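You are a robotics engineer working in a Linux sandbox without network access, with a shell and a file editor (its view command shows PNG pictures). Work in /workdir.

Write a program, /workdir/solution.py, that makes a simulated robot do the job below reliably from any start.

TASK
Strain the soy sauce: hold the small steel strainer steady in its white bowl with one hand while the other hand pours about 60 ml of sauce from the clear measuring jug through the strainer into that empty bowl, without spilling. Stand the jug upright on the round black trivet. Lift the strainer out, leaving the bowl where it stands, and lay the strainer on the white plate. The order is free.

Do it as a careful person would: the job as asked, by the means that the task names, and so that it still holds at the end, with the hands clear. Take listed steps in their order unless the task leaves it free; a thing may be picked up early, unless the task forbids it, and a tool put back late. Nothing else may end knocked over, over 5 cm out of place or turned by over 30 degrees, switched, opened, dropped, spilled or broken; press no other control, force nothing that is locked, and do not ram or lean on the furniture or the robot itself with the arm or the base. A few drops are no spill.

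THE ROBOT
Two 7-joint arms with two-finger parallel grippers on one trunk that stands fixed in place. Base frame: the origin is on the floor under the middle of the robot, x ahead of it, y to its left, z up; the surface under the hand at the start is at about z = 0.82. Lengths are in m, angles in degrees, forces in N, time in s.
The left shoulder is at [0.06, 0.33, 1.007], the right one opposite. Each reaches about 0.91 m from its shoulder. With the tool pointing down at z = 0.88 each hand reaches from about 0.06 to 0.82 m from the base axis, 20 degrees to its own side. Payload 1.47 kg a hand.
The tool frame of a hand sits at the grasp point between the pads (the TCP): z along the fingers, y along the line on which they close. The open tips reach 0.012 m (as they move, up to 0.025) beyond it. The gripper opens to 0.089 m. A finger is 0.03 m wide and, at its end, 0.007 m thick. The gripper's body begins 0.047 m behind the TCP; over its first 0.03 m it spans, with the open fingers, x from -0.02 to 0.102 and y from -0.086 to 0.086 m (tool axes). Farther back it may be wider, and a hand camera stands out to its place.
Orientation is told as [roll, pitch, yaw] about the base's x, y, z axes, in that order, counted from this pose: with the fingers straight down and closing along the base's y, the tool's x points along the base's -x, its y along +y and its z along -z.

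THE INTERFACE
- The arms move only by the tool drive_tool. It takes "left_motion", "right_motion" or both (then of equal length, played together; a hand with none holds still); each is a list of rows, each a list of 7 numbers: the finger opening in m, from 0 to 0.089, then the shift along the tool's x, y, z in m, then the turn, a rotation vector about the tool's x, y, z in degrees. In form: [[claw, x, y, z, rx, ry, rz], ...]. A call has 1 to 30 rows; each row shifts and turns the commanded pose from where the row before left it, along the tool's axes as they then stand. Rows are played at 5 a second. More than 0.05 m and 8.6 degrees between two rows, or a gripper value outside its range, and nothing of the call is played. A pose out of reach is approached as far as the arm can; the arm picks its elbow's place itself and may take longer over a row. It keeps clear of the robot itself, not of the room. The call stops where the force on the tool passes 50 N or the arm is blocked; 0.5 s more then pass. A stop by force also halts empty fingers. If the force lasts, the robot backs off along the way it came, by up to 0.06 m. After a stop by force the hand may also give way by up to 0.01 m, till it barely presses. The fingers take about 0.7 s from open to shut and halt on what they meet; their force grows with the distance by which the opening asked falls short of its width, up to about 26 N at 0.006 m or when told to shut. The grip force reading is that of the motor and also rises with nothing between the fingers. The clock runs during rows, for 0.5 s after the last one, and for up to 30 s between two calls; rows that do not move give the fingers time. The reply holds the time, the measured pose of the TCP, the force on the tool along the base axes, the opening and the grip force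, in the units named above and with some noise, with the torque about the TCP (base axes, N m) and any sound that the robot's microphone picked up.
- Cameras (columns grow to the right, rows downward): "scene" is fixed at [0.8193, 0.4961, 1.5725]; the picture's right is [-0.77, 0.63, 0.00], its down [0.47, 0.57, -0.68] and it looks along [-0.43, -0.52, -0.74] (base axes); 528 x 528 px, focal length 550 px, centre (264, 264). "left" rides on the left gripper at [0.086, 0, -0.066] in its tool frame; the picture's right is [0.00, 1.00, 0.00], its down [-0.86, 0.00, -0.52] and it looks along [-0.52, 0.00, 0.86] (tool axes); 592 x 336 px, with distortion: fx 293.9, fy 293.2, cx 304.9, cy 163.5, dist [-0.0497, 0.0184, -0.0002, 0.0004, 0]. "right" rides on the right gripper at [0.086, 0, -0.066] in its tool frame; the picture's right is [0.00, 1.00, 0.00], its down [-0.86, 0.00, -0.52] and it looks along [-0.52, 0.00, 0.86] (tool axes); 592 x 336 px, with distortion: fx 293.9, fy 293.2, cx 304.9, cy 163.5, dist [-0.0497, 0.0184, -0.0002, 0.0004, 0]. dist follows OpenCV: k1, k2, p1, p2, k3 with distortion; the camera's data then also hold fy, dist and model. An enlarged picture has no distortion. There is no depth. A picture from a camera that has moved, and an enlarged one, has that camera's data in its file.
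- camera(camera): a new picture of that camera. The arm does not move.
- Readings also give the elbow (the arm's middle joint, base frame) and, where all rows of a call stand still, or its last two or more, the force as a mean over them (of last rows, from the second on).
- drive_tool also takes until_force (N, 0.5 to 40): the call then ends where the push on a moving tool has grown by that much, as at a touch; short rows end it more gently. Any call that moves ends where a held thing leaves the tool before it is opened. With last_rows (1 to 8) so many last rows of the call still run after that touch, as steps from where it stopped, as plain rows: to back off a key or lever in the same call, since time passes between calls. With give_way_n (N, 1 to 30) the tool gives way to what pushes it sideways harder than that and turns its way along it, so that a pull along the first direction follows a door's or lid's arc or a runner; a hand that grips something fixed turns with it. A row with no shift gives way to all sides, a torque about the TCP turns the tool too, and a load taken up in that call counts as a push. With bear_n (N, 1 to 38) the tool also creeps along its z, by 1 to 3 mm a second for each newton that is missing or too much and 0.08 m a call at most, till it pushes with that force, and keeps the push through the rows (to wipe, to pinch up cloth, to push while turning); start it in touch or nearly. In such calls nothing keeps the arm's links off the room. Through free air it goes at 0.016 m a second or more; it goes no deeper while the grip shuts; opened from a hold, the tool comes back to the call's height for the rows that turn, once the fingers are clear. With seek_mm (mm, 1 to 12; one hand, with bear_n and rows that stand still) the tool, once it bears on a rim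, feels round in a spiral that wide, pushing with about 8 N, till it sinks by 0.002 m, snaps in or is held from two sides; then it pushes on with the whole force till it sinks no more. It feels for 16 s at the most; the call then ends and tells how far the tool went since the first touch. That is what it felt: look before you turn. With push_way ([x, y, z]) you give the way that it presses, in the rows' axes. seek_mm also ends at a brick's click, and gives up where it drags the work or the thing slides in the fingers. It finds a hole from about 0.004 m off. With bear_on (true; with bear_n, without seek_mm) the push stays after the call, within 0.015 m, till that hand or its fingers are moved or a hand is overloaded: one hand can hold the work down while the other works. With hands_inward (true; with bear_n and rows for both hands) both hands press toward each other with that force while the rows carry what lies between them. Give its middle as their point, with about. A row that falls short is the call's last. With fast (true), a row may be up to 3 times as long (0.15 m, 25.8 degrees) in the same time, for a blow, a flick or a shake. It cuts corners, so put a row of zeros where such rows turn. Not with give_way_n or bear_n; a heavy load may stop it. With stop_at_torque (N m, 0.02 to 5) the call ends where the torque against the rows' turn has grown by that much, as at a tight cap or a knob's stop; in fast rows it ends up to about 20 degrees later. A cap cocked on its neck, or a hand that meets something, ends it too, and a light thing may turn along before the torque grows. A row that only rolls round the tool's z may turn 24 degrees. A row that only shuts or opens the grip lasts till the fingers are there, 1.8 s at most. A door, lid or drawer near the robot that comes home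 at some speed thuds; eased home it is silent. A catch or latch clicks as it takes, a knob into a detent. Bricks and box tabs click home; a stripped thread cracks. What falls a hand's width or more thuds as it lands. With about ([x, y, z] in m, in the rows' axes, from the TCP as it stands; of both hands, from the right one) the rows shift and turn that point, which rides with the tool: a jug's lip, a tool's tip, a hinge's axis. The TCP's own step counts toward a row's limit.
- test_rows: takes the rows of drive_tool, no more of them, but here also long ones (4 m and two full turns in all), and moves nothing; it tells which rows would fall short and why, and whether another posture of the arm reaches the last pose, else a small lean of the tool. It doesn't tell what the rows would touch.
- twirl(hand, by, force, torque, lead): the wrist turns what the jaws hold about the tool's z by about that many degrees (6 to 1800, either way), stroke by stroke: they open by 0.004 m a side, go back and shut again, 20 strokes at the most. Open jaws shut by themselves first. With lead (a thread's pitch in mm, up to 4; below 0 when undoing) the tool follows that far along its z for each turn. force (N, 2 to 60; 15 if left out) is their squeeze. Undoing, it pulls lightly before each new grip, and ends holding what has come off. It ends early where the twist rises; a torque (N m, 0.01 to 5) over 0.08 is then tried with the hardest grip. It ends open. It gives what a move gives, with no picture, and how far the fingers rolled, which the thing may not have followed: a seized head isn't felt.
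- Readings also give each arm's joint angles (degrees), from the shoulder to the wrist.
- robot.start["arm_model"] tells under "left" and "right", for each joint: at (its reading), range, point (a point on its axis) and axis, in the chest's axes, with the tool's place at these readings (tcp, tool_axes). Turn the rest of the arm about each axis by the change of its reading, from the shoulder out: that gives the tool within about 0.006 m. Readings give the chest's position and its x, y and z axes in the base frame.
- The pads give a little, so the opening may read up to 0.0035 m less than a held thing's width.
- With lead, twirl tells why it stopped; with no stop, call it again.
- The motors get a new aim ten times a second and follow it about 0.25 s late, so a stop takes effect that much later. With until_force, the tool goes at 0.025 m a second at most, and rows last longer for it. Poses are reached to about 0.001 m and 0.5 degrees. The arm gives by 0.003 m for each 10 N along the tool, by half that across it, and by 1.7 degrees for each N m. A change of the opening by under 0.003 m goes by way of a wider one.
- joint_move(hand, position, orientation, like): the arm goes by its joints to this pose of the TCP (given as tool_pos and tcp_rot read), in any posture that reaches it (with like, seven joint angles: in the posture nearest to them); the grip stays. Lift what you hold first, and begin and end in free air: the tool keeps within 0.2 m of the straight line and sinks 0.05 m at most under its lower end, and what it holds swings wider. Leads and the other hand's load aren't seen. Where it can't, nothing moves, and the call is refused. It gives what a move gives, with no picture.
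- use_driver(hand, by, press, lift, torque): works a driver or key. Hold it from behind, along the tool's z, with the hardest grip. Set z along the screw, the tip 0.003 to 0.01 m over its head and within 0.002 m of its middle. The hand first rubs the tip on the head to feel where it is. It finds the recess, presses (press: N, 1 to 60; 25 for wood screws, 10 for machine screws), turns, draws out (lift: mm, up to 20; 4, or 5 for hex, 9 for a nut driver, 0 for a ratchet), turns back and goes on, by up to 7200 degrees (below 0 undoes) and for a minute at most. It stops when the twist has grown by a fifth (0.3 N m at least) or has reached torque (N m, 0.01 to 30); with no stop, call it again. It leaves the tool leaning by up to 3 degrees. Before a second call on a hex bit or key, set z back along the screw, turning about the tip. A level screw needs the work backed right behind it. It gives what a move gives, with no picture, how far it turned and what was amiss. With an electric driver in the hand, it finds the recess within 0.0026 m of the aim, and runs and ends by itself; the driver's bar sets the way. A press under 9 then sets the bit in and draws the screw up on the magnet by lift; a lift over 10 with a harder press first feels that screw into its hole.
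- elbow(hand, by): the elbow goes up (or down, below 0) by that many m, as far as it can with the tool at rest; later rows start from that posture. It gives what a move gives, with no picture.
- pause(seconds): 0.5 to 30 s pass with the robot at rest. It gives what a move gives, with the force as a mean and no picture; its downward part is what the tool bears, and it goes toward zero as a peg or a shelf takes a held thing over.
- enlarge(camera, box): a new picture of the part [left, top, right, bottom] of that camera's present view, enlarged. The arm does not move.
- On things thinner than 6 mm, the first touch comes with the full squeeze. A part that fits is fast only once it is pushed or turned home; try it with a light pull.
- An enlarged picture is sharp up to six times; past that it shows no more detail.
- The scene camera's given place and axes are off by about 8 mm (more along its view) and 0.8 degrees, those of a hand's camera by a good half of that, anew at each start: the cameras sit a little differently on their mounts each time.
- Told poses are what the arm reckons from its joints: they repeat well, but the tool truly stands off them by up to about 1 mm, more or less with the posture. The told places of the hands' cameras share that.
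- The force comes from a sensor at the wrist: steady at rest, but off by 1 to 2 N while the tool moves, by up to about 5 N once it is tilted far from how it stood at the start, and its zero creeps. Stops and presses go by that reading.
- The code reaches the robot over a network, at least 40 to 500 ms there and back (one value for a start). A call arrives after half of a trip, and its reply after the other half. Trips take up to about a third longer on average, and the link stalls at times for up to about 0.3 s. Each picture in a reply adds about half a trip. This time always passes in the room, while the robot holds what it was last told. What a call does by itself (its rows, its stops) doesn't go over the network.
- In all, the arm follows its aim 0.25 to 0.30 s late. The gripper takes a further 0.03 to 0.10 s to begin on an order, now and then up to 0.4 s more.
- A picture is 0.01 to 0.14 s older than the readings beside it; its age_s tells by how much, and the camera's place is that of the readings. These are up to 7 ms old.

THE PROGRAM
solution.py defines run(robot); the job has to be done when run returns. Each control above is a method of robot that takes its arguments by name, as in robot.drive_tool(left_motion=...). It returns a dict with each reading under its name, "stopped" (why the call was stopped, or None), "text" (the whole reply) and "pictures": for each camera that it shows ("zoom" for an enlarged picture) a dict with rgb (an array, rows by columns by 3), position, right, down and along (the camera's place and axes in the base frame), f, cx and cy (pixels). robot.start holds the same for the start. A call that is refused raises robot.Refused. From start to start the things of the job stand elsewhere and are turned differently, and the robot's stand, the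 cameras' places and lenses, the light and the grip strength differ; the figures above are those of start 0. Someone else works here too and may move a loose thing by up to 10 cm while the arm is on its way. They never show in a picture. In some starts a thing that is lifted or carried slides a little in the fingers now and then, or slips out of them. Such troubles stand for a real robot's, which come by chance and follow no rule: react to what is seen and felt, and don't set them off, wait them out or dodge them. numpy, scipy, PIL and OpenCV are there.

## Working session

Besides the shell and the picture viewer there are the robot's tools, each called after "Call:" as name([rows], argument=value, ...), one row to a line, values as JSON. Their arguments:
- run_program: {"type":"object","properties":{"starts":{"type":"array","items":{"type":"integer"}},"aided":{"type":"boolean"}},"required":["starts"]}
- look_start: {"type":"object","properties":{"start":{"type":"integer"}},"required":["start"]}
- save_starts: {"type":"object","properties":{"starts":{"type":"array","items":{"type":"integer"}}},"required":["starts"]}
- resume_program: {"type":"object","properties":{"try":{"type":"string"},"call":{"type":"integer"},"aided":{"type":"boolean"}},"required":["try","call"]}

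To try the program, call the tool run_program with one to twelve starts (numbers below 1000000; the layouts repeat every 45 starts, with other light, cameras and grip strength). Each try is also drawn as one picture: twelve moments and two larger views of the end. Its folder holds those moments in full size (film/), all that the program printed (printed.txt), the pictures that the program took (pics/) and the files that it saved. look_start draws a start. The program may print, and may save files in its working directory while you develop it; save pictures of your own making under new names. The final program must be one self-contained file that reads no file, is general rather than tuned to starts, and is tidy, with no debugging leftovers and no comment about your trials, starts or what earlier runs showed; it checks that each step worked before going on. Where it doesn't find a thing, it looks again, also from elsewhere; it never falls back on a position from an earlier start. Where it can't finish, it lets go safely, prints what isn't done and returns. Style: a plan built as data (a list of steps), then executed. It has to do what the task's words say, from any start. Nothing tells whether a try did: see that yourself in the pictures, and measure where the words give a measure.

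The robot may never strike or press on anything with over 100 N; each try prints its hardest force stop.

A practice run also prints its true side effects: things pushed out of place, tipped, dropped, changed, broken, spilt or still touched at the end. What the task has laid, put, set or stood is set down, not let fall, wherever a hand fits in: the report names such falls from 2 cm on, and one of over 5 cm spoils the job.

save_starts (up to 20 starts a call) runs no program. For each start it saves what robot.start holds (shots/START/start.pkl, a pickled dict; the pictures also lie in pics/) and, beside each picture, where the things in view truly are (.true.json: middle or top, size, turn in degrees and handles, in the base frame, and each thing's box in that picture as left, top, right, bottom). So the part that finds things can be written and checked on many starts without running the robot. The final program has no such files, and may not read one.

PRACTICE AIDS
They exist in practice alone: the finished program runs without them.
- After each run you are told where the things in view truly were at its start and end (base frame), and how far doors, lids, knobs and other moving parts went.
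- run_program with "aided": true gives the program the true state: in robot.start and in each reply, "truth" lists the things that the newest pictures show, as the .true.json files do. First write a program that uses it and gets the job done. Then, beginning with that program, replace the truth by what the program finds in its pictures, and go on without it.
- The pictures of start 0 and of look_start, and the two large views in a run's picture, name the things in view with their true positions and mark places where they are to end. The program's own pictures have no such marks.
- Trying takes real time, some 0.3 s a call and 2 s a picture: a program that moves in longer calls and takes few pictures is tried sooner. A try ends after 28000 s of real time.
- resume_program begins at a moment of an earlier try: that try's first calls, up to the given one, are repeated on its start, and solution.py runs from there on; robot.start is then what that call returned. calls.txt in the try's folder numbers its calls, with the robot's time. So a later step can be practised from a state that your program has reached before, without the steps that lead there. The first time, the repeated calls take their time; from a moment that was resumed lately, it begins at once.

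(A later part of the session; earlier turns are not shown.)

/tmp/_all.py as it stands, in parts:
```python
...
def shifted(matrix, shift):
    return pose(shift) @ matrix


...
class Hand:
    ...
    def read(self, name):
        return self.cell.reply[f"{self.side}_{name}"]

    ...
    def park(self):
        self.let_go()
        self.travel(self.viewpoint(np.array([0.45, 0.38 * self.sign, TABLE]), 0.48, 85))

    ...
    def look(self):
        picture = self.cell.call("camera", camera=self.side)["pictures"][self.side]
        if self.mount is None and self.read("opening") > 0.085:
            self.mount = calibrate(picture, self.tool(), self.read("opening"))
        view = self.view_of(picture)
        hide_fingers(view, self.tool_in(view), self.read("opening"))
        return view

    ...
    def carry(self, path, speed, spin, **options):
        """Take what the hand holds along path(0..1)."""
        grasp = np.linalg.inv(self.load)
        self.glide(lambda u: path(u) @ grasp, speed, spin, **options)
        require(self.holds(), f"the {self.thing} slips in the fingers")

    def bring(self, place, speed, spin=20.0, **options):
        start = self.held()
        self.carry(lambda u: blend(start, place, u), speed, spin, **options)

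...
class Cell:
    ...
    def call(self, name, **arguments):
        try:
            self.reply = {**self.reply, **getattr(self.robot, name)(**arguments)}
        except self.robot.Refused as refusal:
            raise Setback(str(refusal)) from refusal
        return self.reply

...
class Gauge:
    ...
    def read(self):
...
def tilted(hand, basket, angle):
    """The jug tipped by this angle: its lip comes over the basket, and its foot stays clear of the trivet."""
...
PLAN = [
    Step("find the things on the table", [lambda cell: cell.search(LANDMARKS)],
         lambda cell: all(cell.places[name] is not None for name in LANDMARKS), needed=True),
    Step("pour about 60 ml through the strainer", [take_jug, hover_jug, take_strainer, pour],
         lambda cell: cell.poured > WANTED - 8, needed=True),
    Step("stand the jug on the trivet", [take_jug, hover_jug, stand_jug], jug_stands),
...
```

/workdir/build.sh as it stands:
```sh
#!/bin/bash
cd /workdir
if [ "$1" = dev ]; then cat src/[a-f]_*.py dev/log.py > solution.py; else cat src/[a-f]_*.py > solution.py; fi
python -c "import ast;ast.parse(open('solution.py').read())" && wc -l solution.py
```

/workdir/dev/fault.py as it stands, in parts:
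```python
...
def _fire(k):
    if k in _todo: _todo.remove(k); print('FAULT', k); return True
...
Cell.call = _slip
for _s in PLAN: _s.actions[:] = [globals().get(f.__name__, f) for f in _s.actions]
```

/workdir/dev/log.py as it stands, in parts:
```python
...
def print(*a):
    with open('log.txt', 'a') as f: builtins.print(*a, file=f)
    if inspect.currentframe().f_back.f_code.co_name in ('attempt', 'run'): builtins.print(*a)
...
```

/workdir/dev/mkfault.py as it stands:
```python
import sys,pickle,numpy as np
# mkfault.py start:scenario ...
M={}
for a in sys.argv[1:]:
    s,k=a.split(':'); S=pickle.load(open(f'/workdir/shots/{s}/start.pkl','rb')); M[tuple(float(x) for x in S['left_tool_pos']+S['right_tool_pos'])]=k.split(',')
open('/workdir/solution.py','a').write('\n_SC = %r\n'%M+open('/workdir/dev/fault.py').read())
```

```bash
cd /workdir; python - <<'E'
s=open('dev/fault.py').read()
s=s.replace("for _s in PLAN:",'''class _Stop(Exception): pass
_pr = pour
def pour(cell):
    before = _fire('dump_before'); after = _fire('dump_after')
    if not before: _pr(cell)
    if before or after:
        h = cell.left; cell.right.park(); fake = shifted(cell.places['bowl'], [-0.2, 0.02, 0.07]); builtins.print('gauge', cell.poured)
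        h.bring(tilted(h, fake, 0), 0.1)
        h.carry(lambda u: tilted(h, fake, 70 * u), 0.15, 20)
        h.carry(lambda u: tilted(h, fake, 70 + 40 * u), 0.15, 8)
        cell.call('pause', seconds=5); h.look(); raise _Stop
_run2 = run
def run(robot):
    with suppress(_Stop): _run2(robot)
for _s in PLAN:''')
open('dev/fault.py','w').write(s)
E
./build.sh dev; python dev/mkfault.py 38:dump_after 17:dump_after 20:dump_after 3:dump_after 4:dump_before 6:dump_before
```

```text
1230 solution.py
```

Call:
run_program(starts=[38,17,20,3,4,6], aided=true)

```text
start 38: the program ran to its end; ended at 168 s after 97 calls; force stops 0; side effects: jug tipped; spilled 90 ml or g; jug is still touched; something was spilt; picture: runs/026_start38/film.png
truly, at the start (base frame, m): steel strainer middle [0.687, 0.051, 0.851], turned -173.0 degrees; measuring jug middle [0.418, 0.251, 0.892], turned -26.0 degrees; small bowl middle [0.736, 0.051, 0.845], turned 91.0 degrees; trivet top [0.71, 0.256, 0.838], turned -90.0 degrees; side plate middle [0.413, -0.246, 0.83], turned -158.0 degrees
truly, at the end (base frame, m): steel strainer middle [0.687, 0.052, 0.851], turned -174.0 degrees; measuring jug middle [0.538, 0.115, 1.062], turned -90.0 degrees; small bowl middle [0.736, 0.051, 0.845], turned 91.0 degrees; trivet top [0.71, 0.256, 0.838], turned -90.0 degrees; side plate middle [0.413, -0.246, 0.83], turned -158.0 degrees; chopping board middle [0.728, -0.019, 0.822], turned 91.0 degrees; trivet middle [0.71, 0.256, 0.829], turned -90.0 degrees
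truly, parts that move: dial turns from 0 (shut) to 355 (open) degrees: 0 at the start, 0 to 0 on the way, 0 at the end; kitchen scale tare button slides from 0 (shut) to 2 (open) mm: -0 at the start, -0 to -0 on the way, -0 at the end
faults ['dump_after']
gauge 61.0

start 17: the program ran to its end; ended at 192 s after 108 calls; force stops 0; side effects: jug tipped; spilled 92 ml or g; jug is still touched; something was spilt; picture: runs/026_start17/film.png
truly, at the start (base frame, m): steel strainer middle [0.737, 0.041, 0.851], turned -173.0 degrees; measuring jug middle [0.411, 0.147, 0.892], turned -49.0 degrees; small bowl middle [0.786, 0.041, 0.845], turned 91.0 degrees; trivet top [0.76, 0.246, 0.838], turned -90.0 degrees; side plate middle [0.475, -0.359, 0.83], turned -88.0 degrees
truly, at the end (base frame, m): steel strainer middle [0.737, 0.042, 0.851], turned -174.0 degrees; measuring jug middle [0.589, 0.11, 1.064], turned -90.0 degrees; small bowl middle [0.786, 0.041, 0.845], turned 91.0 degrees; trivet top [0.76, 0.246, 0.838], turned -90.0 degrees; side plate middle [0.475, -0.359, 0.83], turned -88.0 degrees; chopping board middle [0.778, -0.029, 0.822], turned 91.0 degrees; trivet middle [0.76, 0.246, 0.829], turned -90.0 degrees
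truly, parts that move: left table drawer slides from 0 (shut) to 320 (open) mm: 0 at the start, 0 to 0 on the way, 0 at the end; kitchen scale tare button slides from 0 (shut) to 2 (open) mm: -0 at the start, -0 to -0 on the way, -0 at the end; dial turns from 0 (shut) to 355 (open) degrees: 0 at the start, 0 to 0 on the way, 0 at the end
faults ['dump_after']
gauge 60.0

start 20: the program ran to its end; ended at 255 s after 131 calls; force stops 0; side effects: none; picture: runs/026_start20/film.png
truly, at the start (base frame, m): steel strainer middle [0.649, 0.055, 0.851], turned -173.0 degrees; measuring jug middle [0.402, 0.066, 0.892], turned 112.0 degrees; small bowl middle [0.698, 0.055, 0.845], turned 91.0 degrees; trivet top [0.672, 0.26, 0.838], turned -90.0 degrees; side plate middle [0.363, -0.204, 0.83], turned 105.0 degrees; trivet middle [0.672, 0.26, 0.829], turned -90.0 degrees; wooden spoon middle [0.672, 0.395, 0.828], turned -4.0 degrees; aluminium pot middle [0.402, 0.6, 0.876], turned -90.0 degrees
truly, at the end (base frame, m): steel strainer middle [0.355, -0.188, 0.849], turned 120.0 degrees; measuring jug middle [0.667, 0.27, 0.91], turned 115.0 degrees; small bowl middle [0.698, 0.055, 0.845], turned 91.0 degrees; trivet top [0.672, 0.26, 0.838], turned -90.0 degrees; side plate middle [0.363, -0.204, 0.83], turned 105.0 degrees; aluminium pot middle [0.402, 0.6, 0.876], turned -90.0 degrees; teaspoon middle [0.622, -0.295, 0.827], turned 10.0 degrees; chopping board middle [0.69, -0.015, 0.822], turned 91.0 degrees
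truly, parts that move: kitchen scale tare button slides from 0 (shut) to 2 (open) mm: -0 at the start, -0 to -0 on the way, -0 at the end; dial turns from 0 (shut) to 355 (open) degrees: 0 at the start, 0 to 0 on the way, 0 at the end
faults ['dump_after']
pour about 60 ml through the strainer: it found no way there; nothing moved
About 57 ml are in the bowl.
unused faults []

start 3: the program ran to its end; ended at 167 s after 100 calls; force stops 0; side effects: jug tipped; spilled 90 ml or g; jug is still touched; something was spilt; picture: runs/026_start3/film.png
truly, at the start (base frame, m): steel strainer middle [0.737, 0.035, 0.851], turned -173.0 degrees; measuring jug middle [0.447, 0.098, 0.892], turned -102.0 degrees; small bowl middle [0.786, 0.035, 0.845], turned 91.0 degrees; trivet top [0.68, 0.216, 0.838], turned 92.0 degrees; side plate middle [0.428, -0.225, 0.83], turned 81.0 degrees
truly, at the end (base frame, m): steel strainer middle [0.737, 0.035, 0.851], turned -173.0 degrees; measuring jug middle [0.586, 0.099, 1.062], turned -87.0 degrees; small bowl middle [0.786, 0.035, 0.845], turned 91.0 degrees; trivet top [0.68, 0.216, 0.838], turned 92.0 degrees; side plate middle [0.428, -0.225, 0.83], turned 81.0 degrees; trivet middle [0.68, 0.216, 0.829], turned 92.0 degrees; chopping board middle [0.778, -0.035, 0.822], turned 91.0 degrees
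truly, parts that move: kitchen scale tare button slides from 0 (shut) to 2 (open) mm: -0 at the start, -0 to -0 on the way, -0 at the end; dial turns from 0 (shut) to 355 (open) degrees: 0 at the start, 0 to 0 on the way, 0 at the end
faults ['dump_after']
gauge 61.0

start 4: the program ran to its end; ended at 115 s after 48 calls; force stops 0; side effects: jug tipped; spilled 150 ml or g; jug is still touched; something was spilt; picture: runs/026_start4/film.png
truly, at the start (base frame, m): steel strainer middle [0.653, 0.005, 0.851], turned -173.0 degrees; measuring jug middle [0.383, 0.322, 0.892], turned 86.0 degrees; small bowl middle [0.702, 0.005, 0.845], turned 92.0 degrees; trivet top [0.676, 0.21, 0.838], turned -90.0 degrees; side plate middle [0.355, -0.149, 0.83], turned -5.0 degrees; teaspoon middle [0.626, -0.345, 0.827], turned 10.0 degrees
truly, at the end (base frame, m): steel strainer middle [0.653, 0.006, 0.851], turned -174.0 degrees; measuring jug middle [0.505, 0.076, 1.063], turned -100.0 degrees; small bowl middle [0.702, 0.005, 0.845], turned 92.0 degrees; trivet top [0.676, 0.21, 0.838], turned -90.0 degrees; side plate middle [0.355, -0.149, 0.83], turned -5.0 degrees; chopping board middle [0.694, -0.065, 0.822], turned 91.0 degrees; trivet middle [0.676, 0.21, 0.829], turned -90.0 degrees
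truly, parts that move: kitchen scale tare button slides from 0 (shut) to 2 (open) mm: -0 at the start, -0 to -0 on the way, -0 at the end; dial turns from 0 (shut) to 355 (open) degrees: 0 at the start, 0 to 0 on the way, 0 at the end
faults ['dump_before']
gauge 0.0

start 6: the program ran to its end; ended at 103 s after 49 calls; force stops 0; side effects: jug tipped; spilled 150 ml or g; jug is still touched; something was spilt; picture: runs/026_start6/film.png
truly, at the start (base frame, m): steel strainer middle [0.668, 0.055, 0.851], turned -173.0 degrees; measuring jug middle [0.41, 0.331, 0.892], turned -100.0 degrees; small bowl middle [0.717, 0.055, 0.845], turned 91.0 degrees; trivet top [0.637, 0.241, 0.838], turned -4.0 degrees; side plate middle [0.447, -0.193, 0.83], turned 96.0 degrees; trivet middle [0.637, 0.241, 0.829], turned -4.0 degrees
truly, at the end (base frame, m): steel strainer middle [0.668, 0.055, 0.851], turned -172.0 degrees; measuring jug middle [0.519, 0.118, 1.063], turned -93.0 degrees; small bowl middle [0.717, 0.055, 0.845], turned 91.0 degrees; trivet top [0.637, 0.241, 0.838], turned -4.0 degrees; side plate middle [0.447, -0.193, 0.83], turned 96.0 degrees; trivet middle [0.637, 0.241, 0.829], turned -4.0 degrees; chopping board middle [0.709, -0.015, 0.822], turned 91.0 degrees
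truly, parts that move: left table drawer slides from 0 (shut) to 320 (open) mm: 0 at the start, 0 to 0 on the way, 0 at the end; kitchen scale tare button slides from 0 (shut) to 2 (open) mm: -0 at the start, -0 to -0 on the way, -0 at the end
faults ['dump_before']
gauge 0.0
```

```bash
cd /workdir && ./build.sh && wc -l solution.py && grep -n -i -E "fault|dev|truth|open\(|imwrite|save" solution.py | head -20; ls runs | tail -20
```

```text
1143 solution.py
1143 solution.py
159:    rng = np.random.default_rng(0)
756:    faults = [0.29 - span, span - 0.55, 0.15 - wrist[0], 0.28 - apart(wrist, cell.right.shoulder),
759:    return np.maximum(faults, 0).sum()
023_start111
024_start111
025_start112
025_start113
025_start114
025_start115
025_start116
025_start117
025_start118
025_start119
025_start120
025_start121
025_start122
025_start123
026_start17
026_start20
026_start3
026_start38
026_start4
026_start6
```

```bash
cd /workdir && sed -n 1,420p solution.py
```

```text
"""Strain soy sauce from a measuring jug into a bowl with a two-armed robot."""
from contextlib import suppress
from dataclasses import dataclass, replace
from itertools import product
from typing import Callable

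import cv2
import numpy as np
from scipy.ndimage import gaussian_filter1d, map_coordinates, maximum_filter1d
from scipy.spatial.transform import Rotation

UP = np.array([0.0, 0.0, 1.0])
TABLE = 0.82
TOOL_DOWN = np.diag([-1.0, 1.0, -1.0])


# ---------------------------------------------------------------- geometry

def heading(azimuth):
    a = np.radians(azimuth)
    return np.stack([np.cos(a), np.sin(a), 0 * a], -1)


def bearing(vector):
    return np.degrees(np.arctan2(vector[1], vector[0]))


def wrap(angle):
    return (angle + 180) % 360 - 180


def at_height(point, z):
    return np.array([point[0], point[1], z])


def apart(a, b):
    """Distance between two places, seen from above."""
    return np.hypot(a[0] - b[0], a[1] - b[1])


def corner(a, b, opposite):
    """Angle between two sides of a triangle."""
    return np.degrees(np.arccos((a * a + b * b - opposite * opposite) / (2 * a * b)))


def turn(x=0.0, y=0.0, z=0.0):
    return Rotation.from_euler("xyz", [x, y, z], degrees=True).as_matrix()


def pose(position, axes=np.eye(3)):
    matrix = np.eye(4)
    matrix[:3, :3], matrix[:3, 3] = axes, position
    return matrix


def shifted(matrix, shift):
    return pose(shift) @ matrix


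def upright(matrix, z):
    """The pose made level, at this height."""
    return pose(at_height(matrix[:3, 3], z), turn(z=bearing(matrix[:3, 0])))


def placed(matrix, points):
    return points @ matrix[:3, :3].T + matrix[:3, 3]


def aim(azimuth, pitch):
    """Tool axes with the fingers along the azimuth, pitched down, and the camera on top."""
    return turn(z=azimuth) @ turn(y=pitch - 90) @ np.diag([1.0, -1.0, -1.0])


def gap(a, b):
    """Distance and angle between two poses."""
    angle = Rotation.from_matrix(a[:3, :3].T @ b[:3, :3]).magnitude()
    return np.linalg.norm(a[:3, 3] - b[:3, 3]), np.degrees(angle)


def blend(a, b, u):
    spin = Rotation.from_matrix(a[:3, :3].T @ b[:3, :3]).as_rotvec()
    return pose(a[:3, 3] + u * (b[:3, 3] - a[:3, 3]), a[:3, :3] @ Rotation.from_rotvec(u * spin).as_matrix())


def arc(radius, z, start=0, end=360, n=60):
    return radius * heading(start + (np.arange(n) + 0.5) * (end - start) / n) + z * UP


def stroke(a, b, n):
    return np.linspace(a, b, n)


# ------------------------------------------------------------------ vision

# What an outline looks like: lighter, darker or just different on its left; a bright line, a line of any shade,
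# or the rim of clear plastic, which shows as a bright line or as a step.
LIGHT, DARK, EDGE, LINE, WIRE, RIM = range(6)


class View:
    """A picture with its camera; `mount` corrects the camera's told pose."""

    def __init__(self, picture, mount=np.eye(4)):
        self.told = pose(picture["position"], np.column_stack([picture[k] for k in ("right", "down", "along")]))
        self.camera = self.told @ mount
        self.focal = np.array([picture["f"], picture.get("fy", picture["f"])])
        self.centre = np.array([picture["cx"], picture["cy"]])
        self.dist = picture.get("dist") if picture.get("dist") is not None else [0] * 5
        self.rgb = np.asarray(picture["rgb"], np.float32)
        self.size = np.array(self.rgb.shape[1::-1])
        self.grey = np.log(cv2.GaussianBlur(self.rgb.mean(2), (0, 0), 0.8) + 25)
        self.hidden = np.zeros(self.grey.shape, np.uint8)

    def project(self, points):
        local = (points - self.camera[:3, 3]) @ self.camera[:3, :3]
        flat = np.clip(local[..., :2] / np.maximum(local[..., 2:], 1e-3), -1.5, 1.5)
        r2 = (flat ** 2).sum(-1, keepdims=True)
        return self.centre + self.focal * flat * (1 + self.dist[0] * r2 + self.dist[1] * r2 ** 2)

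    def sees(self, pixels):
        inside = ((pixels > 2) & (pixels < self.size - 2)).all(-1)
        return inside & (self.sample(self.hidden, pixels, order=0) == 0)

    @staticmethod
    def sample(image, pixels, order=1):
        return map_coordinates(image, [pixels[..., 1] - 0.5, pixels[..., 0] - 0.5], order=order, mode="nearest")

    def hide(self, points):
        """Leave out the part of the picture that a convex body covers."""
        cv2.fillConvexPoly(self.hidden, cv2.convexHull(self.project(points).astype(np.int32)), 1)


def trace(view, outlines):
    """Pixels of the outlines, the normals to their left in the picture, and their kinds."""
    pixels = [view.project(points) for points, _ in outlines]
    along = np.vstack([np.gradient(p, axis=0) for p in pixels])
    along /= np.linalg.norm(along, axis=1, keepdims=True) + 1e-9
    kinds = np.concatenate([np.full(len(points), kind) for points, kind in outlines])
    return np.vstack(pixels), along[:, ::-1] * [1, -1], kinds


def evidence(view, pixels, normals, kinds, offsets, width):
    """Contrast of the right kind at each outline point, for each offset along its normal."""
    def across(shift):
        spots = pixels[:, None] + (offsets + shift)[None, :, None] * normals[:, None]
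        side = 1.5 * normals[:, None, ::-1] * [1, -1]
        return sum(view.sample(view.grey, spots + k * side) for k in (-1, 0, 1)) / 3

    step = across(1.5) - across(-1.5)
    middle, left, right = across(0), across(width), across(-width)
    ridge, groove = middle - np.maximum(left, right), np.minimum(left, right) - middle
    contrast = np.choose(kinds[:, None], [step, -step, np.abs(step), ridge, np.maximum(ridge, groove),
                                          np.maximum(1.5 * ridge, 0.6 * np.abs(step))])
    return np.maximum(contrast, 0) * view.sees(pixels[:, None] + offsets[None, :, None] * normals[:, None])


def fit(view, model, guess, reach, faint=0.03, width=3.0, stiffness=0.0, rounds=7):
    """Adjust the numbers of `model`, within `reach` of the guess, till its outlines lie on the picture's."""
    rng = np.random.default_rng(0)
    guess, reach = np.array(guess, float), np.array(reach, float)
    best = guess.copy()
    for scale in 0.55 ** np.arange(rounds):
        pixels, normals, kinds = trace(view, model(best))
        moves = np.array([((trace(view, model(best + 0.01 * d))[0] - pixels) * normals).sum(1) * 100
                          for d in np.diag(scale * reach)])
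        span = np.clip(np.abs(moves).sum(0).max(), 3, 80)
        offsets = np.arange(-span, span, 0.5)
        table = np.log1p(evidence(view, pixels, normals, kinds, offsets, width) / faint)
        table = gaussian_filter1d(table, 0.5 + span / 15, axis=1)
        table -= table.mean(1, keepdims=True)
        middle = np.zeros(len(best))
        for spread, count in ((1, 1500), (0.3, 400), (0.1, 400)):
            tries = np.vstack([middle, middle + spread * rng.uniform(-1, 1, (count, len(best)))])
            index = np.clip(np.rint((tries @ moves + span) * 2).astype(int), 0, len(offsets) - 1)
            strain = (((best - guess) / reach + tries * scale) ** 2).sum(1)
            middle = tries[np.argmax(table[np.arange(len(pixels)), index].mean(1) - stiffness * strain)]
        best += middle * scale * reach
    return best


def support(view, outlines, faint, width):
    """For each outline in view, the share of it that stands out in the picture."""
    pixels, normals, kinds = trace(view, outlines)
    contrast = evidence(view, pixels, normals, kinds, np.arange(-6, 7) * max(1.0, width / 4), width)
    shown = contrast[:, 5:8].max(1) > np.maximum(faint, 0.8 * contrast.max(1))
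    parts = np.split(np.column_stack([shown, view.sees(pixels)]), np.cumsum([len(p) for p, _ in outlines])[:-1])
    return [part[part[:, 1], 0].mean() for part in parts if part[:, 1].mean() > 0.3]


def tones(view, place, radius, height):
    """Darker, middle and lighter shade of a level disc, against what surrounds it."""
    def shades(reaches):
        pixels = view.project(placed(place, np.vstack([arc(radius * reach, height) for reach in reaches])))
        return view.sample(view.rgb.mean(2), pixels[view.sees(pixels)])

    inside, outside = shades(np.linspace(0.2, 0.85, 8)), shades([1.15, 1.25])
    if min(len(inside), len(outside)) < 10:
        return np.full(3, np.nan)
    return np.percentile(inside, [15, 50, 85]) / (np.median(outside) + 1)


def ground_grid(area, step):
    (x0, x1), (y0, y1) = area
    x, y = np.meshgrid(np.arange(x0, x1, step), np.arange(y0, y1, step), indexing="ij")
    return np.stack([x, y, 0 * x], -1)


def scan(view, rings, base, area, count, step=0.002):
    """The likeliest places in the area for something that shows these level rings (radius, height, kind, contrast)."""
    pad = int(max(ring[0] for ring in rings) / step) + 5
    grid = ground_grid([(low - pad * step, high + pad * step) for low, high in area], step)
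    rows, cols = np.array(grid.shape[:2]) - 2 * pad
    score = np.zeros((rows, cols), np.float32)
    for radius, height, kind, full in rings:
        pixels = view.project(grid + (base + height) * UP)
        plan = np.where(view.sees(pixels), view.sample(view.grey, pixels), np.nan)
        for way in arc(1, 0, n=48):
            corners = [pad + np.rint(way[:2] * (radius / step + k)).astype(int) for k in (-2, 0, 2)]
            inner, middle, outer = (plan[i:i + rows, j:j + cols] for i, j in corners)
            contrast = {LIGHT: inner - outer, DARK: outer - inner, LINE: middle - np.maximum(inner, outer)}[kind]
            score += np.nan_to_num(np.clip(contrast / full, -0.3, 1))
    peaks = np.argwhere(score == cv2.dilate(score, np.ones((21, 21), np.uint8)))
    peaks = peaks[np.argsort(-score[tuple(peaks.T)])[:count]]
    return [grid[i + pad, j + pad] + base * UP for i, j in peaks]


def finger_outlines(opening):
    """Silhouette of the two fingers in the tool frame, the gripper being wide open."""
    edges = [((0.0153, 0.0076, -0.002), (0.0153, 0.0076, 0.010)), ((0.0153, 0.0066, 0.012), (0.0153, 0.003, 0.012)),
             ((0.011, 0, 0.0118), (-0.011, 0, 0.0118)), ((-0.0137, 0, 0.008), (-0.0137, 0, -0.008))]
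    return [(((stroke(a, b, 10) + [0, opening / 2, 0]) * [1, side, 1])[::side], DARK)
            for a, b in edges for side in (1, -1)]


def calibrate(picture, tool, opening):
    """How a hand's camera truly sits on its mount, from where it shows the fingers; None if they don't show."""
    view = View(picture)

    def fingers(shift):
        return [(placed(tool, points) - view.told[:3, :3] @ shift, kind) for points, kind in finger_outlines(opening)]

    shift = fit(view, fingers, [0, 0, 0], [0.01, 0.01, 0.015], faint=0.15)
    return pose(shift) if np.mean(support(view, fingers(shift), 0.15, 3.0)) > 0.6 else None


def hide_fingers(view, tool, opening):
    for side in (1, -1):
        for thickness, tip in ((0.010, 0.027 - 0.15 * opening), (0.018, 0.019 - 0.15 * opening), (0.034, -0.016)):
            view.hide(placed(tool, np.array([[x, side * (opening / 2 + y), z] for x in (-0.016, 0.017)
                                             for y in (-0.001, thickness) for z in (-0.05, tip)])))


# ------------------------------------------------------------------ things

# Each thing is described in its own frame: origin under the middle of its round part, x toward its handle.
JUG_HEIGHT, JUG_RIM, JUG_FOOT, JUG_BAR = 0.145, 0.060, 0.051, 0.0935
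JUG_LIP = np.array([-0.073, 0, JUG_HEIGHT])
BASKET_HEIGHT, BASKET_RIM = 0.042, 0.0385
BOARD_TOP, TRIVET_TOP, PLATE_FLOOR, BOWL_FLOOR = TABLE + 0.004, TABLE + 0.018, TABLE + 0.006, TABLE + 0.008


def jug_body():
    return np.vstack([arc(JUG_RIM + 0.004, JUG_HEIGHT), arc(JUG_FOOT + 0.004, 0), JUG_LIP * 1.05]
                     + [[0.103, y, z] for y in (-0.015, 0.015) for z in (0.02, 0.142)])


def jug_outlines(eye):
    """Rim, spout, and both edges of the handle as they show from `eye`."""
    angles = np.concatenate([np.arange(-147.5, 150, 5), np.arange(152, 210, 4)])
    flare = np.exp(-((angles[:, None] - 180) / 18) ** 2)
    rim, spout = np.split((0.0577 + 0.0107 * flare) * heading(angles) + (JUG_HEIGHT + 0.003 * flare) * UP, [60])
    bend = np.array([0.074, 0, 0.113]) + 0.0198 * heading(np.linspace(80, 10, 8))[:, [0, 2, 1]]
    spine = np.vstack([stroke([0.062, 0, 0.133], [0.074, 0, 0.133], 6), bend,
                       stroke([0.094, 0, 0.11], [0.092, 0, 0.04], 12)])
    along = np.gradient(spine, axis=0)
    thin = np.cross(along / np.linalg.norm(along, axis=1, keepdims=True), [0, 1, 0])
    normal = np.cross(along, eye - spine)
    wide, deep = 0.011 * normal[:, 1:2], 0.0052 * (normal * thin).sum(1, keepdims=True)
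    bulge = (0.011 * wide * [0, 1, 0] + 0.0052 * deep * thin) / np.hypot(wide, deep)
    return [(rim, RIM), (spout, RIM), (np.vstack([spine + bulge, (spine - bulge)[::-1]]), EDGE)]


def held_jug_outlines(eye):
    """The jug's outlines and the long marks of its scale."""
    marks = [arc(JUG_FOOT + 0.05 * z, z, -111, -95, 10)[::way] for z, way in ((0.0685, 1), (0.0965, -1), (0.123, 1))]
    return jug_outlines(eye) + [(np.vstack(marks), WIRE)]


def standing_jug_outlines(eye, poured=0.0):
    """The jug's outlines and the far shore of the sauce."""
    far = bearing(eye) + 180
    spread = 180 if np.hypot(eye[0], eye[1]) < 0.06 else 90
    return jug_outlines(eye) + [(arc(0.0483, 0.027 - poured / 7700, far - spread, far + spread, 30), DARK)]


def strainer_outlines(eye):
    """Ring of the basket with its hook, and wire loop of the handle."""
    hook = [stroke([-0.040, y, BASKET_HEIGHT], [-0.052, y / 4, BASKET_HEIGHT], 5) for y in (0.0095, -0.0095)]
    ring = np.vstack([arc(BASKET_RIM, BASKET_HEIGHT, 18, 160, 20), hook[0], hook[1][::-1],
                      arc(BASKET_RIM, BASKET_HEIGHT, 200, 342, 20)])
    reach = np.array([695, 745, 805, 865, 925, 985, 1045, 1105, 1165, 1225, 1285, 1345, 1395, 1435]) * 1e-4
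    half = np.array([15, 45, 76, 100, 117, 128, 134, 136, 135, 131, 124, 111, 90, 55]) * 1e-4
    side = np.column_stack([reach, half, np.full(len(reach), BASKET_HEIGHT + 0.001)])
    loop = np.vstack([side, [0.1455, 0, BASKET_HEIGHT + 0.001], side[::-1] * [1, -1, 1]])
    return [(ring, RIM), (np.insert(loop, np.arange(1, len(loop)), (loop[1:] + loop[:-1]) / 2, axis=0), WIRE)]


def trivet_outlines(eye):
    """Its top edge on the far side, its lower edge on the near side."""
    ring = arc(0.0895, 0.0175)
    return [(ring - 0.009 * UP * (ring[:, :2] @ eye[:2] > 0.0895 ** 2)[:, None], DARK)]


@dataclass
class Shape:
    """How a thing looks: rings to find it by, outlines to place it by, and a test of its shades."""

    base: float
    rings: list
    shades: Callable
    enough: float
    outlines: Callable = None
    turns: bool = False
    faint: float = 0.03
    line: float = 0.003
    slack: float = 0.008
    leans: tuple = ()

    def seen_from(self, view, place):
        eye = placed(np.linalg.inv(place), view.camera[:3, 3])
        outlines = self.outlines(eye) if self.outlines else [(arc(r, z), kind) for r, z, kind, _ in self.rings]
        return [(placed(place, points), kind) for points, kind in outlines]

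    def width(self, view, place):
        return np.clip(self.line * view.focal[0] / np.linalg.norm(place[:3, 3] - view.camera[:3, 3]), 2.5, 12)

    def in_view(self, view, place):
        return view.sees(trace(view, self.seen_from(view, place))[0]).mean()

    def match(self, view, place, least_in_view=0.25):
        """How well the picture bears out the thing at this place, from 0 to 1."""
        if self.in_view(view, place) < least_in_view:
            return 0.0
        shares = support(view, self.seen_from(view, place), self.faint, self.width(view, place))
        return np.exp(np.mean(np.log(np.maximum(shares or [0], 0.01))))

    def adjust(self, view, move, reach, stiffness=0.0):
        """The pose move(numbers), with numbers within reach of zero, that suits the picture best."""
        start = np.zeros(len(reach))
        return move(fit(view, lambda x: self.seen_from(view, move(x)), start, reach, self.faint,
                        self.width(view, move(start)), stiffness))

    def refine(self, view, place, shift=0.008):
        """Best place near a given one for the thing standing upright."""
        return self.adjust(view, lambda x: shifted(place, [x[0], x[1], 0]) @ pose(0, turn(z=x[2] * self.turns)),
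                           [shift, shift, 750 * shift])

    def askew(self, view, place):
        """The place itself or, if that fits badly, one where the thing lies higher, lower, or leaning."""
        if self.match(view, place) >= self.enough:
            return place
        top = pose(self.rings[0][1] * UP)
        middle = (place @ top)[:3, 3]
        ray = (view.camera[:3, 3] - middle) / (view.camera[2, 3] - middle[2])
        starts = [pose(middle + rise * ray, turn(roll, tip, bearing(place[:3, 0])))
                  for rise, (roll, tip) in product((-0.01, 0, 0.012), self.leans)]
        fits = [self.adjust(view, lambda x: start @ pose(x[:3], turn(*x[3:])) @ np.linalg.inv(top),
                            [0.006, 0.006, 0.006, 6, 6, 5], 0.03) for start in starts]
        return max([place] + fits, key=lambda fitted: self.match(view, fitted) + 0.08 * (fitted is place))

    def facings(self, view, spot):
        """The thing at this spot, turned in the few ways that suit the picture best."""
        if not self.turns:
            return [pose(spot)]
        places, merit = [pose(spot, turn(z=yaw)) for yaw in range(0, 360, 3)], []
        for place in places:
            traced = trace(view, self.seen_from(view, place))
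            found = np.log1p(evidence(view, *traced, np.arange(-7.0, 8.0), self.width(view, place)) / self.faint)
            merit.append((found[:, 5:10].max(1) - found.mean(1)).sum())
        peaks = np.flatnonzero(merit == maximum_filter1d(merit, 9, mode="wrap"))
        return [places[k] for k in sorted(peaks, key=lambda k: -merit[k])[:2]]

    def find(self, view, area, base, least_in_view, likely):
        """Place of the thing, within the area or at one of the likely places; None if it doesn't show."""
        spots = [spot for spot in scan(view, self.rings, base, area, 4)
                 if self.shades(*tones(view, pose(spot), *self.rings[0][:2]))]
        places = [self.refine(view, place, self.slack) for spot in spots[:2] for place in self.facings(view, spot)]
        places.sort(key=lambda place: -self.match(view, place, least_in_view))
        places += [self.refine(view, place, 0.006) for place in places[:1] + likely]
        if not places:
            return None
        best = self.askew(view, max(places, key=lambda place: self.match(view, place, least_in_view)))
        return best if self.match(view, best, least_in_view) >= self.enough else None


JUG = Shape(TABLE, [(0.048, 0.022, DARK, 0.3), (0.058, JUG_HEIGHT, LINE, 0.04)],
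            lambda dark, middle, light: dark < 0.17, 0.55, standing_jug_outlines, turns=True, faint=0.015)
HELD_JUG = replace(JUG, outlines=held_jug_outlines, line=0.002)
STRAINER = Shape(BOWL_FLOOR, [(BASKET_RIM, BASKET_HEIGHT, LINE, 0.15), (BASKET_RIM, BASKET_HEIGHT, DARK, 0.15)],
                 lambda dark, middle, light: middle > 0.2, 0.55, strainer_outlines, turns=True, line=0.002, slack=0.02,
                 leans=((0, 0), (0, 11), (0, 22), (-14, 8), (14, 8)))
BOWL = Shape(BOARD_TOP, [(0.0493, 0.041, LINE, 0.1)], lambda dark, middle, light: middle < 0.8, 0.5, line=0.005)
PLATE = Shape(TABLE, [(0.0992, 0.0195, LIGHT, 0.2)], lambda dark, middle, light: light > 1.0, 0.65, faint=0.08)
TRIVET = Shape(TABLE, [(0.0895, 0.016, DARK, 0.3)], lambda dark, middle, light: dark > 0.1 and middle < 0.6, 0.6,
               trivet_outlines, faint=0.1)
SHAPES = {"jug": JUG, "strainer": STRAINER, "bowl": BOWL, "plate": PLATE, "trivet": TRIVET}


# ------------------------------------------------------------------- robot

WRIST = np.array([0, 0, -0.25])
LONGEST_LEVER = 0.15


class Setback(Exception):
    """Something did not work out; the plan takes stock and may try again."""


def require(condition, complaint):
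    if not condition:
```

```bash
cd /workdir && sed -n 420,800p solution.py
```

```text
    if not condition:
        raise Setback(complaint)


class Hand:
    """One arm with its gripper, its camera and what it holds."""

    def __init__(self, cell, side, thing, gape, thickness, retreat):
        self.cell, self.side, self.sign = cell, side, 1 if side == "left" else -1
        self.thing, self.gape, self.thickness, self.retreat = thing, gape, thickness, retreat
        self.shoulder = np.array([0.06, 0.33 * self.sign, 1.007])
        self.goal = self.tool()
        self.claw = min(self.read("opening"), 0.089)
        self.load = None
        picture = cell.reply["pictures"][side]
        self.mount = calibrate(picture, self.goal, self.read("opening"))
        self.lens = np.linalg.inv(self.goal) @ View(picture).told

    def read(self, name):
        return self.cell.reply[f"{self.side}_{name}"]

    def tool(self):
        return pose(self.read("tool_pos"), turn(*self.read("tcp_rot")) @ TOOL_DOWN)

    def outward(self, point):
        return bearing(point - self.shoulder)

    def follow(self, poses, **options):
        """Play poses as rows; raises a Setback where the arm is stopped or falls short."""
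        rows = []
        for before, after in zip([self.goal] + poses, poses):
            step = np.linalg.inv(before) @ after
            spin = Rotation.from_matrix(step[:3, :3]).as_rotvec(degrees=True)
            rows.append([float(value) for value in (self.claw, *step[:3, 3], *spin)])
        for first in range(0, len(rows), 30):
            self.cell.call("drive_tool", **{f"{self.side}_motion": rows[first:first + 30]}, **options)
            if self.cell.reply["stopped"]:
                self.goal = self.tool()
                raise Setback(self.cell.reply["stopped"])
        distance, angle = gap(poses[-1], self.tool())
        self.goal = poses[-1] if distance < 0.003 and angle < 1.2 else self.tool()
        require(distance < 0.012 and angle < 5, f"the {self.side} arm fell short of its goal")

    def glide(self, path, speed=0.2, spin=40.0, **options):
        """Follow path(0..1), easing in and out, at these top speeds (m/s, degrees/s)."""
        offset = np.linalg.inv(path(0)) @ self.goal

        def joined(u):
            return path(u) @ blend(offset, np.eye(4), u)

        steps = np.array([gap(joined(u), joined(u + 0.05)) for u in np.arange(20) * 0.05])
        count = int(np.ceil(20 * 5 * np.pi / 2 * (steps / [speed, spin]).max())) + 1
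        self.follow([joined(0.5 - 0.5 * np.cos(np.pi * (k + 1) / count)) for k in range(count)], **options)

    def move(self, goal, speed=0.2, spin=40.0, **options):
        start = self.goal
        self.glide(lambda u: blend(start, goal, u), speed, spin, **options)

    def shift(self, by, speed=0.2, **options):
        self.move(shifted(self.goal, by), speed, **options)

    def rise(self, height):
        if self.goal[2, 3] < height - 0.005:
            self.shift((height - self.goal[2, 3]) * UP)

    def posture(self, goal):
        """Joint angles, roughly, that reach a pose with the elbow on top, clear of the table and the other arm."""
        upper, fore = 0.298, 0.351
        wrist = placed(goal, WRIST) - self.shoulder
        span = min(np.linalg.norm(wrist), upper + fore - 0.01)
        lean = 80 - np.degrees(np.arcsin(wrist[2] / span)) - corner(upper, span, fore)
        bend = 203 - corner(upper, fore, span)
        forearm = turn(y=lean + bend, z=bearing(wrist))
        twist, tilt, roll = Rotation.from_matrix(forearm.T @ goal[:3, :3]).as_euler("ZYZ", degrees=True)
        return [-self.sign * bearing(wrist), lean, 0, bend, -self.sign * twist, tilt, -self.sign * wrap(roll + 180)]

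    def travel(self, goal):
        """Take the empty hand through free air to a pose."""
        distance, angle = gap(goal, self.goal)
        if distance < 0.002 and angle < 1:
            return
        if distance < 0.06 and angle < 15:
            return self.move(goal)
        angles = Rotation.from_matrix(goal[:3, :3] @ TOOL_DOWN).as_euler("xyz", degrees=True)
        self.cell.call("joint_move", hand=self.side, position=goal[:3, 3].tolist(), orientation=angles.tolist(),
                       like=[float(angle) for angle in self.posture(goal)])
        self.goal = self.tool()
        require(not self.cell.reply["stopped"], self.cell.reply["stopped"])

    def viewpoint(self, point, distance, slope, azimuth=0.0):
        """The pose in which the camera looks down at a place by `slope`, from this far."""
        axes = aim(azimuth, slope - np.degrees(np.arccos(self.lens[2, 2])))
        return pose(point - axes @ (self.lens[:3, 3] + distance * self.lens[:3, 2]), axes)

    def park(self):
        self.let_go()
        self.travel(self.viewpoint(np.array([0.45, 0.38 * self.sign, TABLE]), 0.48, 85))

    def swing(self, goal):
        """Travel to a pose, by way of the parking place if need be; the other hand, if empty, gets out of the way."""
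        other = self.cell.right if self is self.cell.left else self.cell.left
        if other.load is None:
            other.park()
        try:
            self.travel(goal)
        except Setback:
            self.park()
            self.travel(goal)

    def watch(self, *viewpoint):
        self.let_go()
        self.swing(self.viewpoint(*viewpoint))
        return self.look()

    def look(self):
        picture = self.cell.call("camera", camera=self.side)["pictures"][self.side]
        if self.mount is None and self.read("opening") > 0.085:
            self.mount = calibrate(picture, self.tool(), self.read("opening"))
        view = self.view_of(picture)
        hide_fingers(view, self.tool_in(view), self.read("opening"))
        return view

    def tool_in(self, view):
        """Where the tool stood for this view."""
        return view.told @ np.linalg.inv(self.lens)

    def enlarge(self, box):
        return self.view_of(self.cell.call("enlarge", camera=self.side, box=box)["pictures"]["zoom"])

    def view_of(self, picture):
        return View(picture, np.eye(4) if self.mount is None else self.mount)

    def grip(self, opening):
        self.claw = opening
        self.follow([self.goal])
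        return self.read("opening")

    def take(self, place):
        """Shut the fingers on this hand's thing, which stands at `place`."""
        self.grip(0)
        require(self.holds(), f"the fingers missed the {self.thing}")
        self.load = np.linalg.inv(self.goal) @ place

    def holds(self):
        return self.claw == 0 and self.thickness[0] < self.read("opening") < self.thickness[1]

    def held(self):
        return self.goal @ self.load

    def regard(self, shape, view):
        """Pose of the held thing in a view; it may have slid along the pads or tipped about them."""
        tool = self.tool_in(view)
        fits = []
        for slide, tip in product((0, -0.008, 0.008, -0.016), (0, -7, 7, -14, 14, -22)):
            start = pose([slide, 0, 0], turn(y=tip)) @ self.load
            place = shape.adjust(view, lambda x: tool @ pose(x[:3], turn(*x[3:])) @ start,
                                 [0.006, 0.002, 0.006, 3, 4, 3], 0.03)
            fits.append((shape.match(view, place) - 5 * abs(slide) - 0.005 * abs(tip), place))
            if fits[-1][0] >= shape.enough:
                break
        merit, place = max(fits, key=lambda found: found[0])
        require(merit > 0.25, f"the {self.thing} does not show in the fingers")
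        return place

    def carry(self, path, speed, spin, **options):
        """Take what the hand holds along path(0..1)."""
        grasp = np.linalg.inv(self.load)
        self.glide(lambda u: path(u) @ grasp, speed, spin, **options)
        require(self.holds(), f"the {self.thing} slips in the fingers")

    def bring(self, place, speed, spin=20.0, **options):
        start = self.held()
        self.carry(lambda u: blend(start, place, u), speed, spin, **options)

    def burden(self):
        """Upward force on the tool at rest, and the moment that tips it."""
        self.cell.call("pause", seconds=0.6)
        return np.array([self.read("ft_force")[2], *self.read("moment")[:2]])

    def lower(self, depth, push):
        """Go down by at most `depth`, till what lies below pushes back with `push`; False if nothing does."""
        free, floor = self.burden(), self.goal[2, 3] - depth
        for _ in range(5):
            with suppress(Setback):
                self.shift((floor - self.goal[2, 3]) * UP, 0.012, until_force=push + 2)
            force, *moment = self.burden() - free
            if max(force, np.hypot(*moment) / LONGEST_LEVER) > push:
                return True
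            if self.goal[2, 3] < floor + 0.002:
                break
        return False

    def let_go(self):
        """Open the fingers and draw them back from what they held."""
        if self.load is not None:
            self.cell.note(self.thing, self.held())
            self.load = None
        if self.claw == 0:
            self.grip(self.gape)
        if self.goal[2, 3] < 1.0 and self.retreat:
            self.move(self.goal @ pose([0, 0, -self.retreat]), 0.08)
        self.rise(1.07)


WHOLE_TABLE = [(0.15, 1.0), (-0.7, 0.6)]
CLEARLY = 0.68
# Where to look for things: the hand, the place on the table, the camera's distance and its slope.
OVERVIEW = ("left", (0.45, 0.14), 0.50, 85)
LOOKOUTS = [("right", (0.45, -0.38), 0.48, 85), ("left", (0.68, 0.12), 0.45, 72), OVERVIEW,
            ("left", (0.55, 0.34), 0.45, 78), ("left", (0.45, 0.0), 0.42, 88), ("right", (0.70, 0.0), 0.42, 65),
            ("right", (0.45, -0.15), 0.42, 85)]


def around(point, reach):
    return [(point[0] - reach, point[0] + reach), (point[1] - reach, point[1] + reach)]


class Cell:
    """The robot, and what it knows of the table."""

    def __init__(self, robot):
        self.robot, self.reply = robot, robot.start
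        self.left = Hand(self, "left", "jug", gape=0.03, thickness=(0.006, 0.015), retreat=0.05)
        self.right = Hand(self, "right", "strainer", gape=0.055, thickness=(0.02, 0.034), retreat=0.0)
        self.places = dict.fromkeys(SHAPES)
        self.proof = dict.fromkeys(SHAPES, 0.42)
        self.poured = 0.0

    def call(self, name, **arguments):
        try:
            self.reply = {**self.reply, **getattr(self.robot, name)(**arguments)}
        except self.robot.Refused as refusal:
            raise Setback(str(refusal)) from refusal
        return self.reply

    def shape(self, name):
        if name == "jug":
            return replace(JUG, outlines=lambda eye: standing_jug_outlines(eye, self.poured))
        return SHAPES[name]

    def standing(self, name, place):
        """Pose of a thing that stands upright at or below this place, on whatever lies there."""
        trivet = self.places["trivet"]
        raised = name == "jug" and trivet is not None and apart(place[:3, 3], trivet[:3, 3]) < 0.06
        return upright(place, TRIVET_TOP if raised else SHAPES[name].base)

    def note(self, name, place):
        self.places[name] = self.standing(name, place)

    def seek(self, name, view, near, reach, least_in_view):
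        """Place of a thing in a view, within reach of a point; None if it doesn't show."""
        known = self.places[name]
        likely = [self.standing(name, known)] if known is not None and apart(known[:3, 3], near) < reach else []
        base = self.standing(name, pose(near))[2, 3]
        return self.shape(name).find(view, around(near, reach), base, least_in_view, likely)

    def spot(self, name, view, near, reach=0.14, least_in_view=0.5):
        """Note the place of a thing, if it shows near a point."""
        place = self.seek(name, view, near, reach, least_in_view)
        if place is not None:
            self.places[name] = place
        return place is not None

    def find(self, name, view, least_in_view=0.5):
        """Place of a thing that should be in this view; if it isn't, it counts as lost."""
        if not self.spot(name, view, self.places[name][:3, 3], least_in_view=least_in_view):
            self.places[name] = None
            raise Setback(f"the {name} is not where it was")
        return self.places[name]

    def confirm(self, name, view):
        """Exact place of a thing, from a view close by; one that had to be sought again needs less proof."""
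        shape = self.shape(name)
        place = shape.askew(view, shape.refine(view, self.places[name], 0.005))
        if shape.match(view, place) < self.proof[name]:
            self.proof[name] *= 0.75
            raise Setback(f"the {name} does not show where it was")
        self.places[name] = place
        return place

    def look_out(self, side, point, distance, slope):
        view = getattr(self, side).watch(at_height(point, TABLE), distance, slope)
        if self.left.load is not None:
            view.hide(placed(self.left.held(), jug_body()))
        return view

    def search(self, names):
        """Look down on the table with the free hands till these things show clearly; the best finds count."""
        merits = {name: 0.0 for name in names if self.places[name] is None}
        for side, point, distance, slope in LOOKOUTS:
            doubtful = [name for name in merits if merits[name] < CLEARLY]
            if not doubtful or getattr(self, side).load is not None:
                continue
            view = self.look_out(side, point, distance, slope)
            for name in doubtful:
                shape, place = self.shape(name), self.seek(name, view, at_height(point, TABLE), 0.27, 0.6)
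                merit = 0 if place is None else shape.match(view, place) * np.sqrt(shape.in_view(view, place))
                if merit > merits[name]:
                    merits[name], self.places[name] = merit, place

    def where(self, name):
        """Known place of a thing, searched for if it is lost; the hand that steadies the strainer is freed for that."""
        if self.places[name] is None and self.left.load is not None:
            self.right.let_go()
        self.search([name])
        require(self.places[name] is not None, f"the {name} was not found")
        return self.places[name]


# ------------------------------------------------------------------ the jug

PINCH = np.array([0.087, 0, 0.122])
JUG_GRASP = pose([JUG_BAR, 0, 0.101], aim(-90, 12)) @ pose([0, 0, -0.012])
HOVER = 0.022
WRIST_RANGE = 155


def clearances(view, jug):
    """A function that tells how far places on the table lie from anything in the view but the jug."""
    view.hide(placed(jug, jug_body() * [1.15, 1.15, 1]))
    step = 0.004
    grid = ground_grid(WHOLE_TABLE, step) + TABLE * UP
    pixels = view.project(grid)
    slope = np.hypot(*np.gradient(cv2.GaussianBlur(view.grey, (0, 0), 1.0)))
    hidden = view.sample(cv2.dilate(view.hidden, np.ones((11, 11), np.uint8)), pixels, order=0) > 0
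    edges = (view.sample(slope, pixels) > 0.04) & view.sees(pixels) & ~hidden
    distance = cv2.distanceTransform((~edges).astype(np.uint8), cv2.DIST_L2, 5) * step
    return lambda points: view.sample(distance, (points - grid[0, 0])[..., 1::-1] / step + 0.5)


def awkwardness(cell, jug):
    """How far the jug stands from where the left hand can take it from the side; 0 where it can."""
    grasp = jug @ JUG_GRASP
    wrist = placed(grasp, WRIST)
    span = apart(wrist, cell.left.shoulder)
    bend = wrap(bearing(grasp[:3, 2]) - cell.left.outward(wrist) - 90)
    faults = [0.29 - span, span - 0.55, 0.15 - wrist[0], 0.28 - apart(wrist, cell.right.shoulder),
              (abs(bend) - 50) / 200, (abs(wrap(bearing(jug[:3, 0]) - 130)) - 35) / 200,
              cell.places["bowl"][1, 3] + 0.08 - jug[1, 3]]
    return np.maximum(faults, 0).sum()


def best_stand(cell, jug, clearance):
    """Where to slide and turn the jug: handy, with room around it, and by a free way."""
    def cost(place):
        way = stroke(jug[:3, 3], place[:3, 3], 12)
        cramped = max(0, 0.12 - clearance(way)[-1]) + 5 * max(0, min(0.065, clearance(way)[0]) - clearance(way).min())
        effort = 0.05 * apart(way[0], way[-1]) + 1e-4 * abs(bearing(place[:3, 0]) - 150)
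        return awkwardness(cell, place) + cramped + effort

    spots = ground_grid([(0.3, 0.6), (0.0, 0.4)], 0.015).reshape(-1, 3) + TABLE * UP
    spots = [jug[:3, 3]] + ([] if jug[2, 3] > TABLE + 0.01 else list(spots))
    return min((pose(spot, turn(z=yaw)) for spot in spots for yaw in (130, 140, 150, 160)), key=cost)


def sight_jug(cell):
    """Place of the jug from close above it, as two looks in a row agree on it."""
    for x, y in ((-0.015, 0), (-0.03, 0.04), (0.02, -0.03), (-0.015, 0)):
        guess = cell.where("jug")
        jug = cell.find("jug", cell.left.watch(guess[:3, 3] + [x, y, JUG_HEIGHT], 0.22, 88))
        if np.less(gap(guess, jug), (0.03, 15)).all():
            break
    return jug


def slide_jug(cell, jug, goal):
    """Pinch the handle from above, slide the jug over the table and turn it as far as the wrist allows."""
    hand = cell.left
    yaw = bearing(jug[:3, 0])
    first, last = (hand.outward(placed(place, PINCH)) for place in (jug, goal))
    options = [(first + wrap(yaw + flip - first), wrap(bearing(goal[:3, 0]) - yaw) + lap)
               for flip in (0, 180) for lap in (-360, 0, 360) if abs(wrap(yaw + flip - first)) < WRIST_RANGE]
    azimuth, angle = min(options, key=lambda option: max(abs(option[0] - first), abs(sum(option) - last)))
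    angle = np.clip(azimuth + angle, last - WRIST_RANGE, last + WRIST_RANGE) - azimuth
    pinch = np.linalg.inv(jug) @ pose(placed(jug, PINCH), aim(azimuth, 90))
    hand.swing(shifted(jug @ pinch, 0.1 * UP))
    hand.grip(0.05)
    jug = cell.confirm("jug", hand.look())
    hand.move(shifted(jug @ pinch, 0.05 * UP))
    hand.move(jug @ pinch, 0.05, until_force=8)
    try:
```

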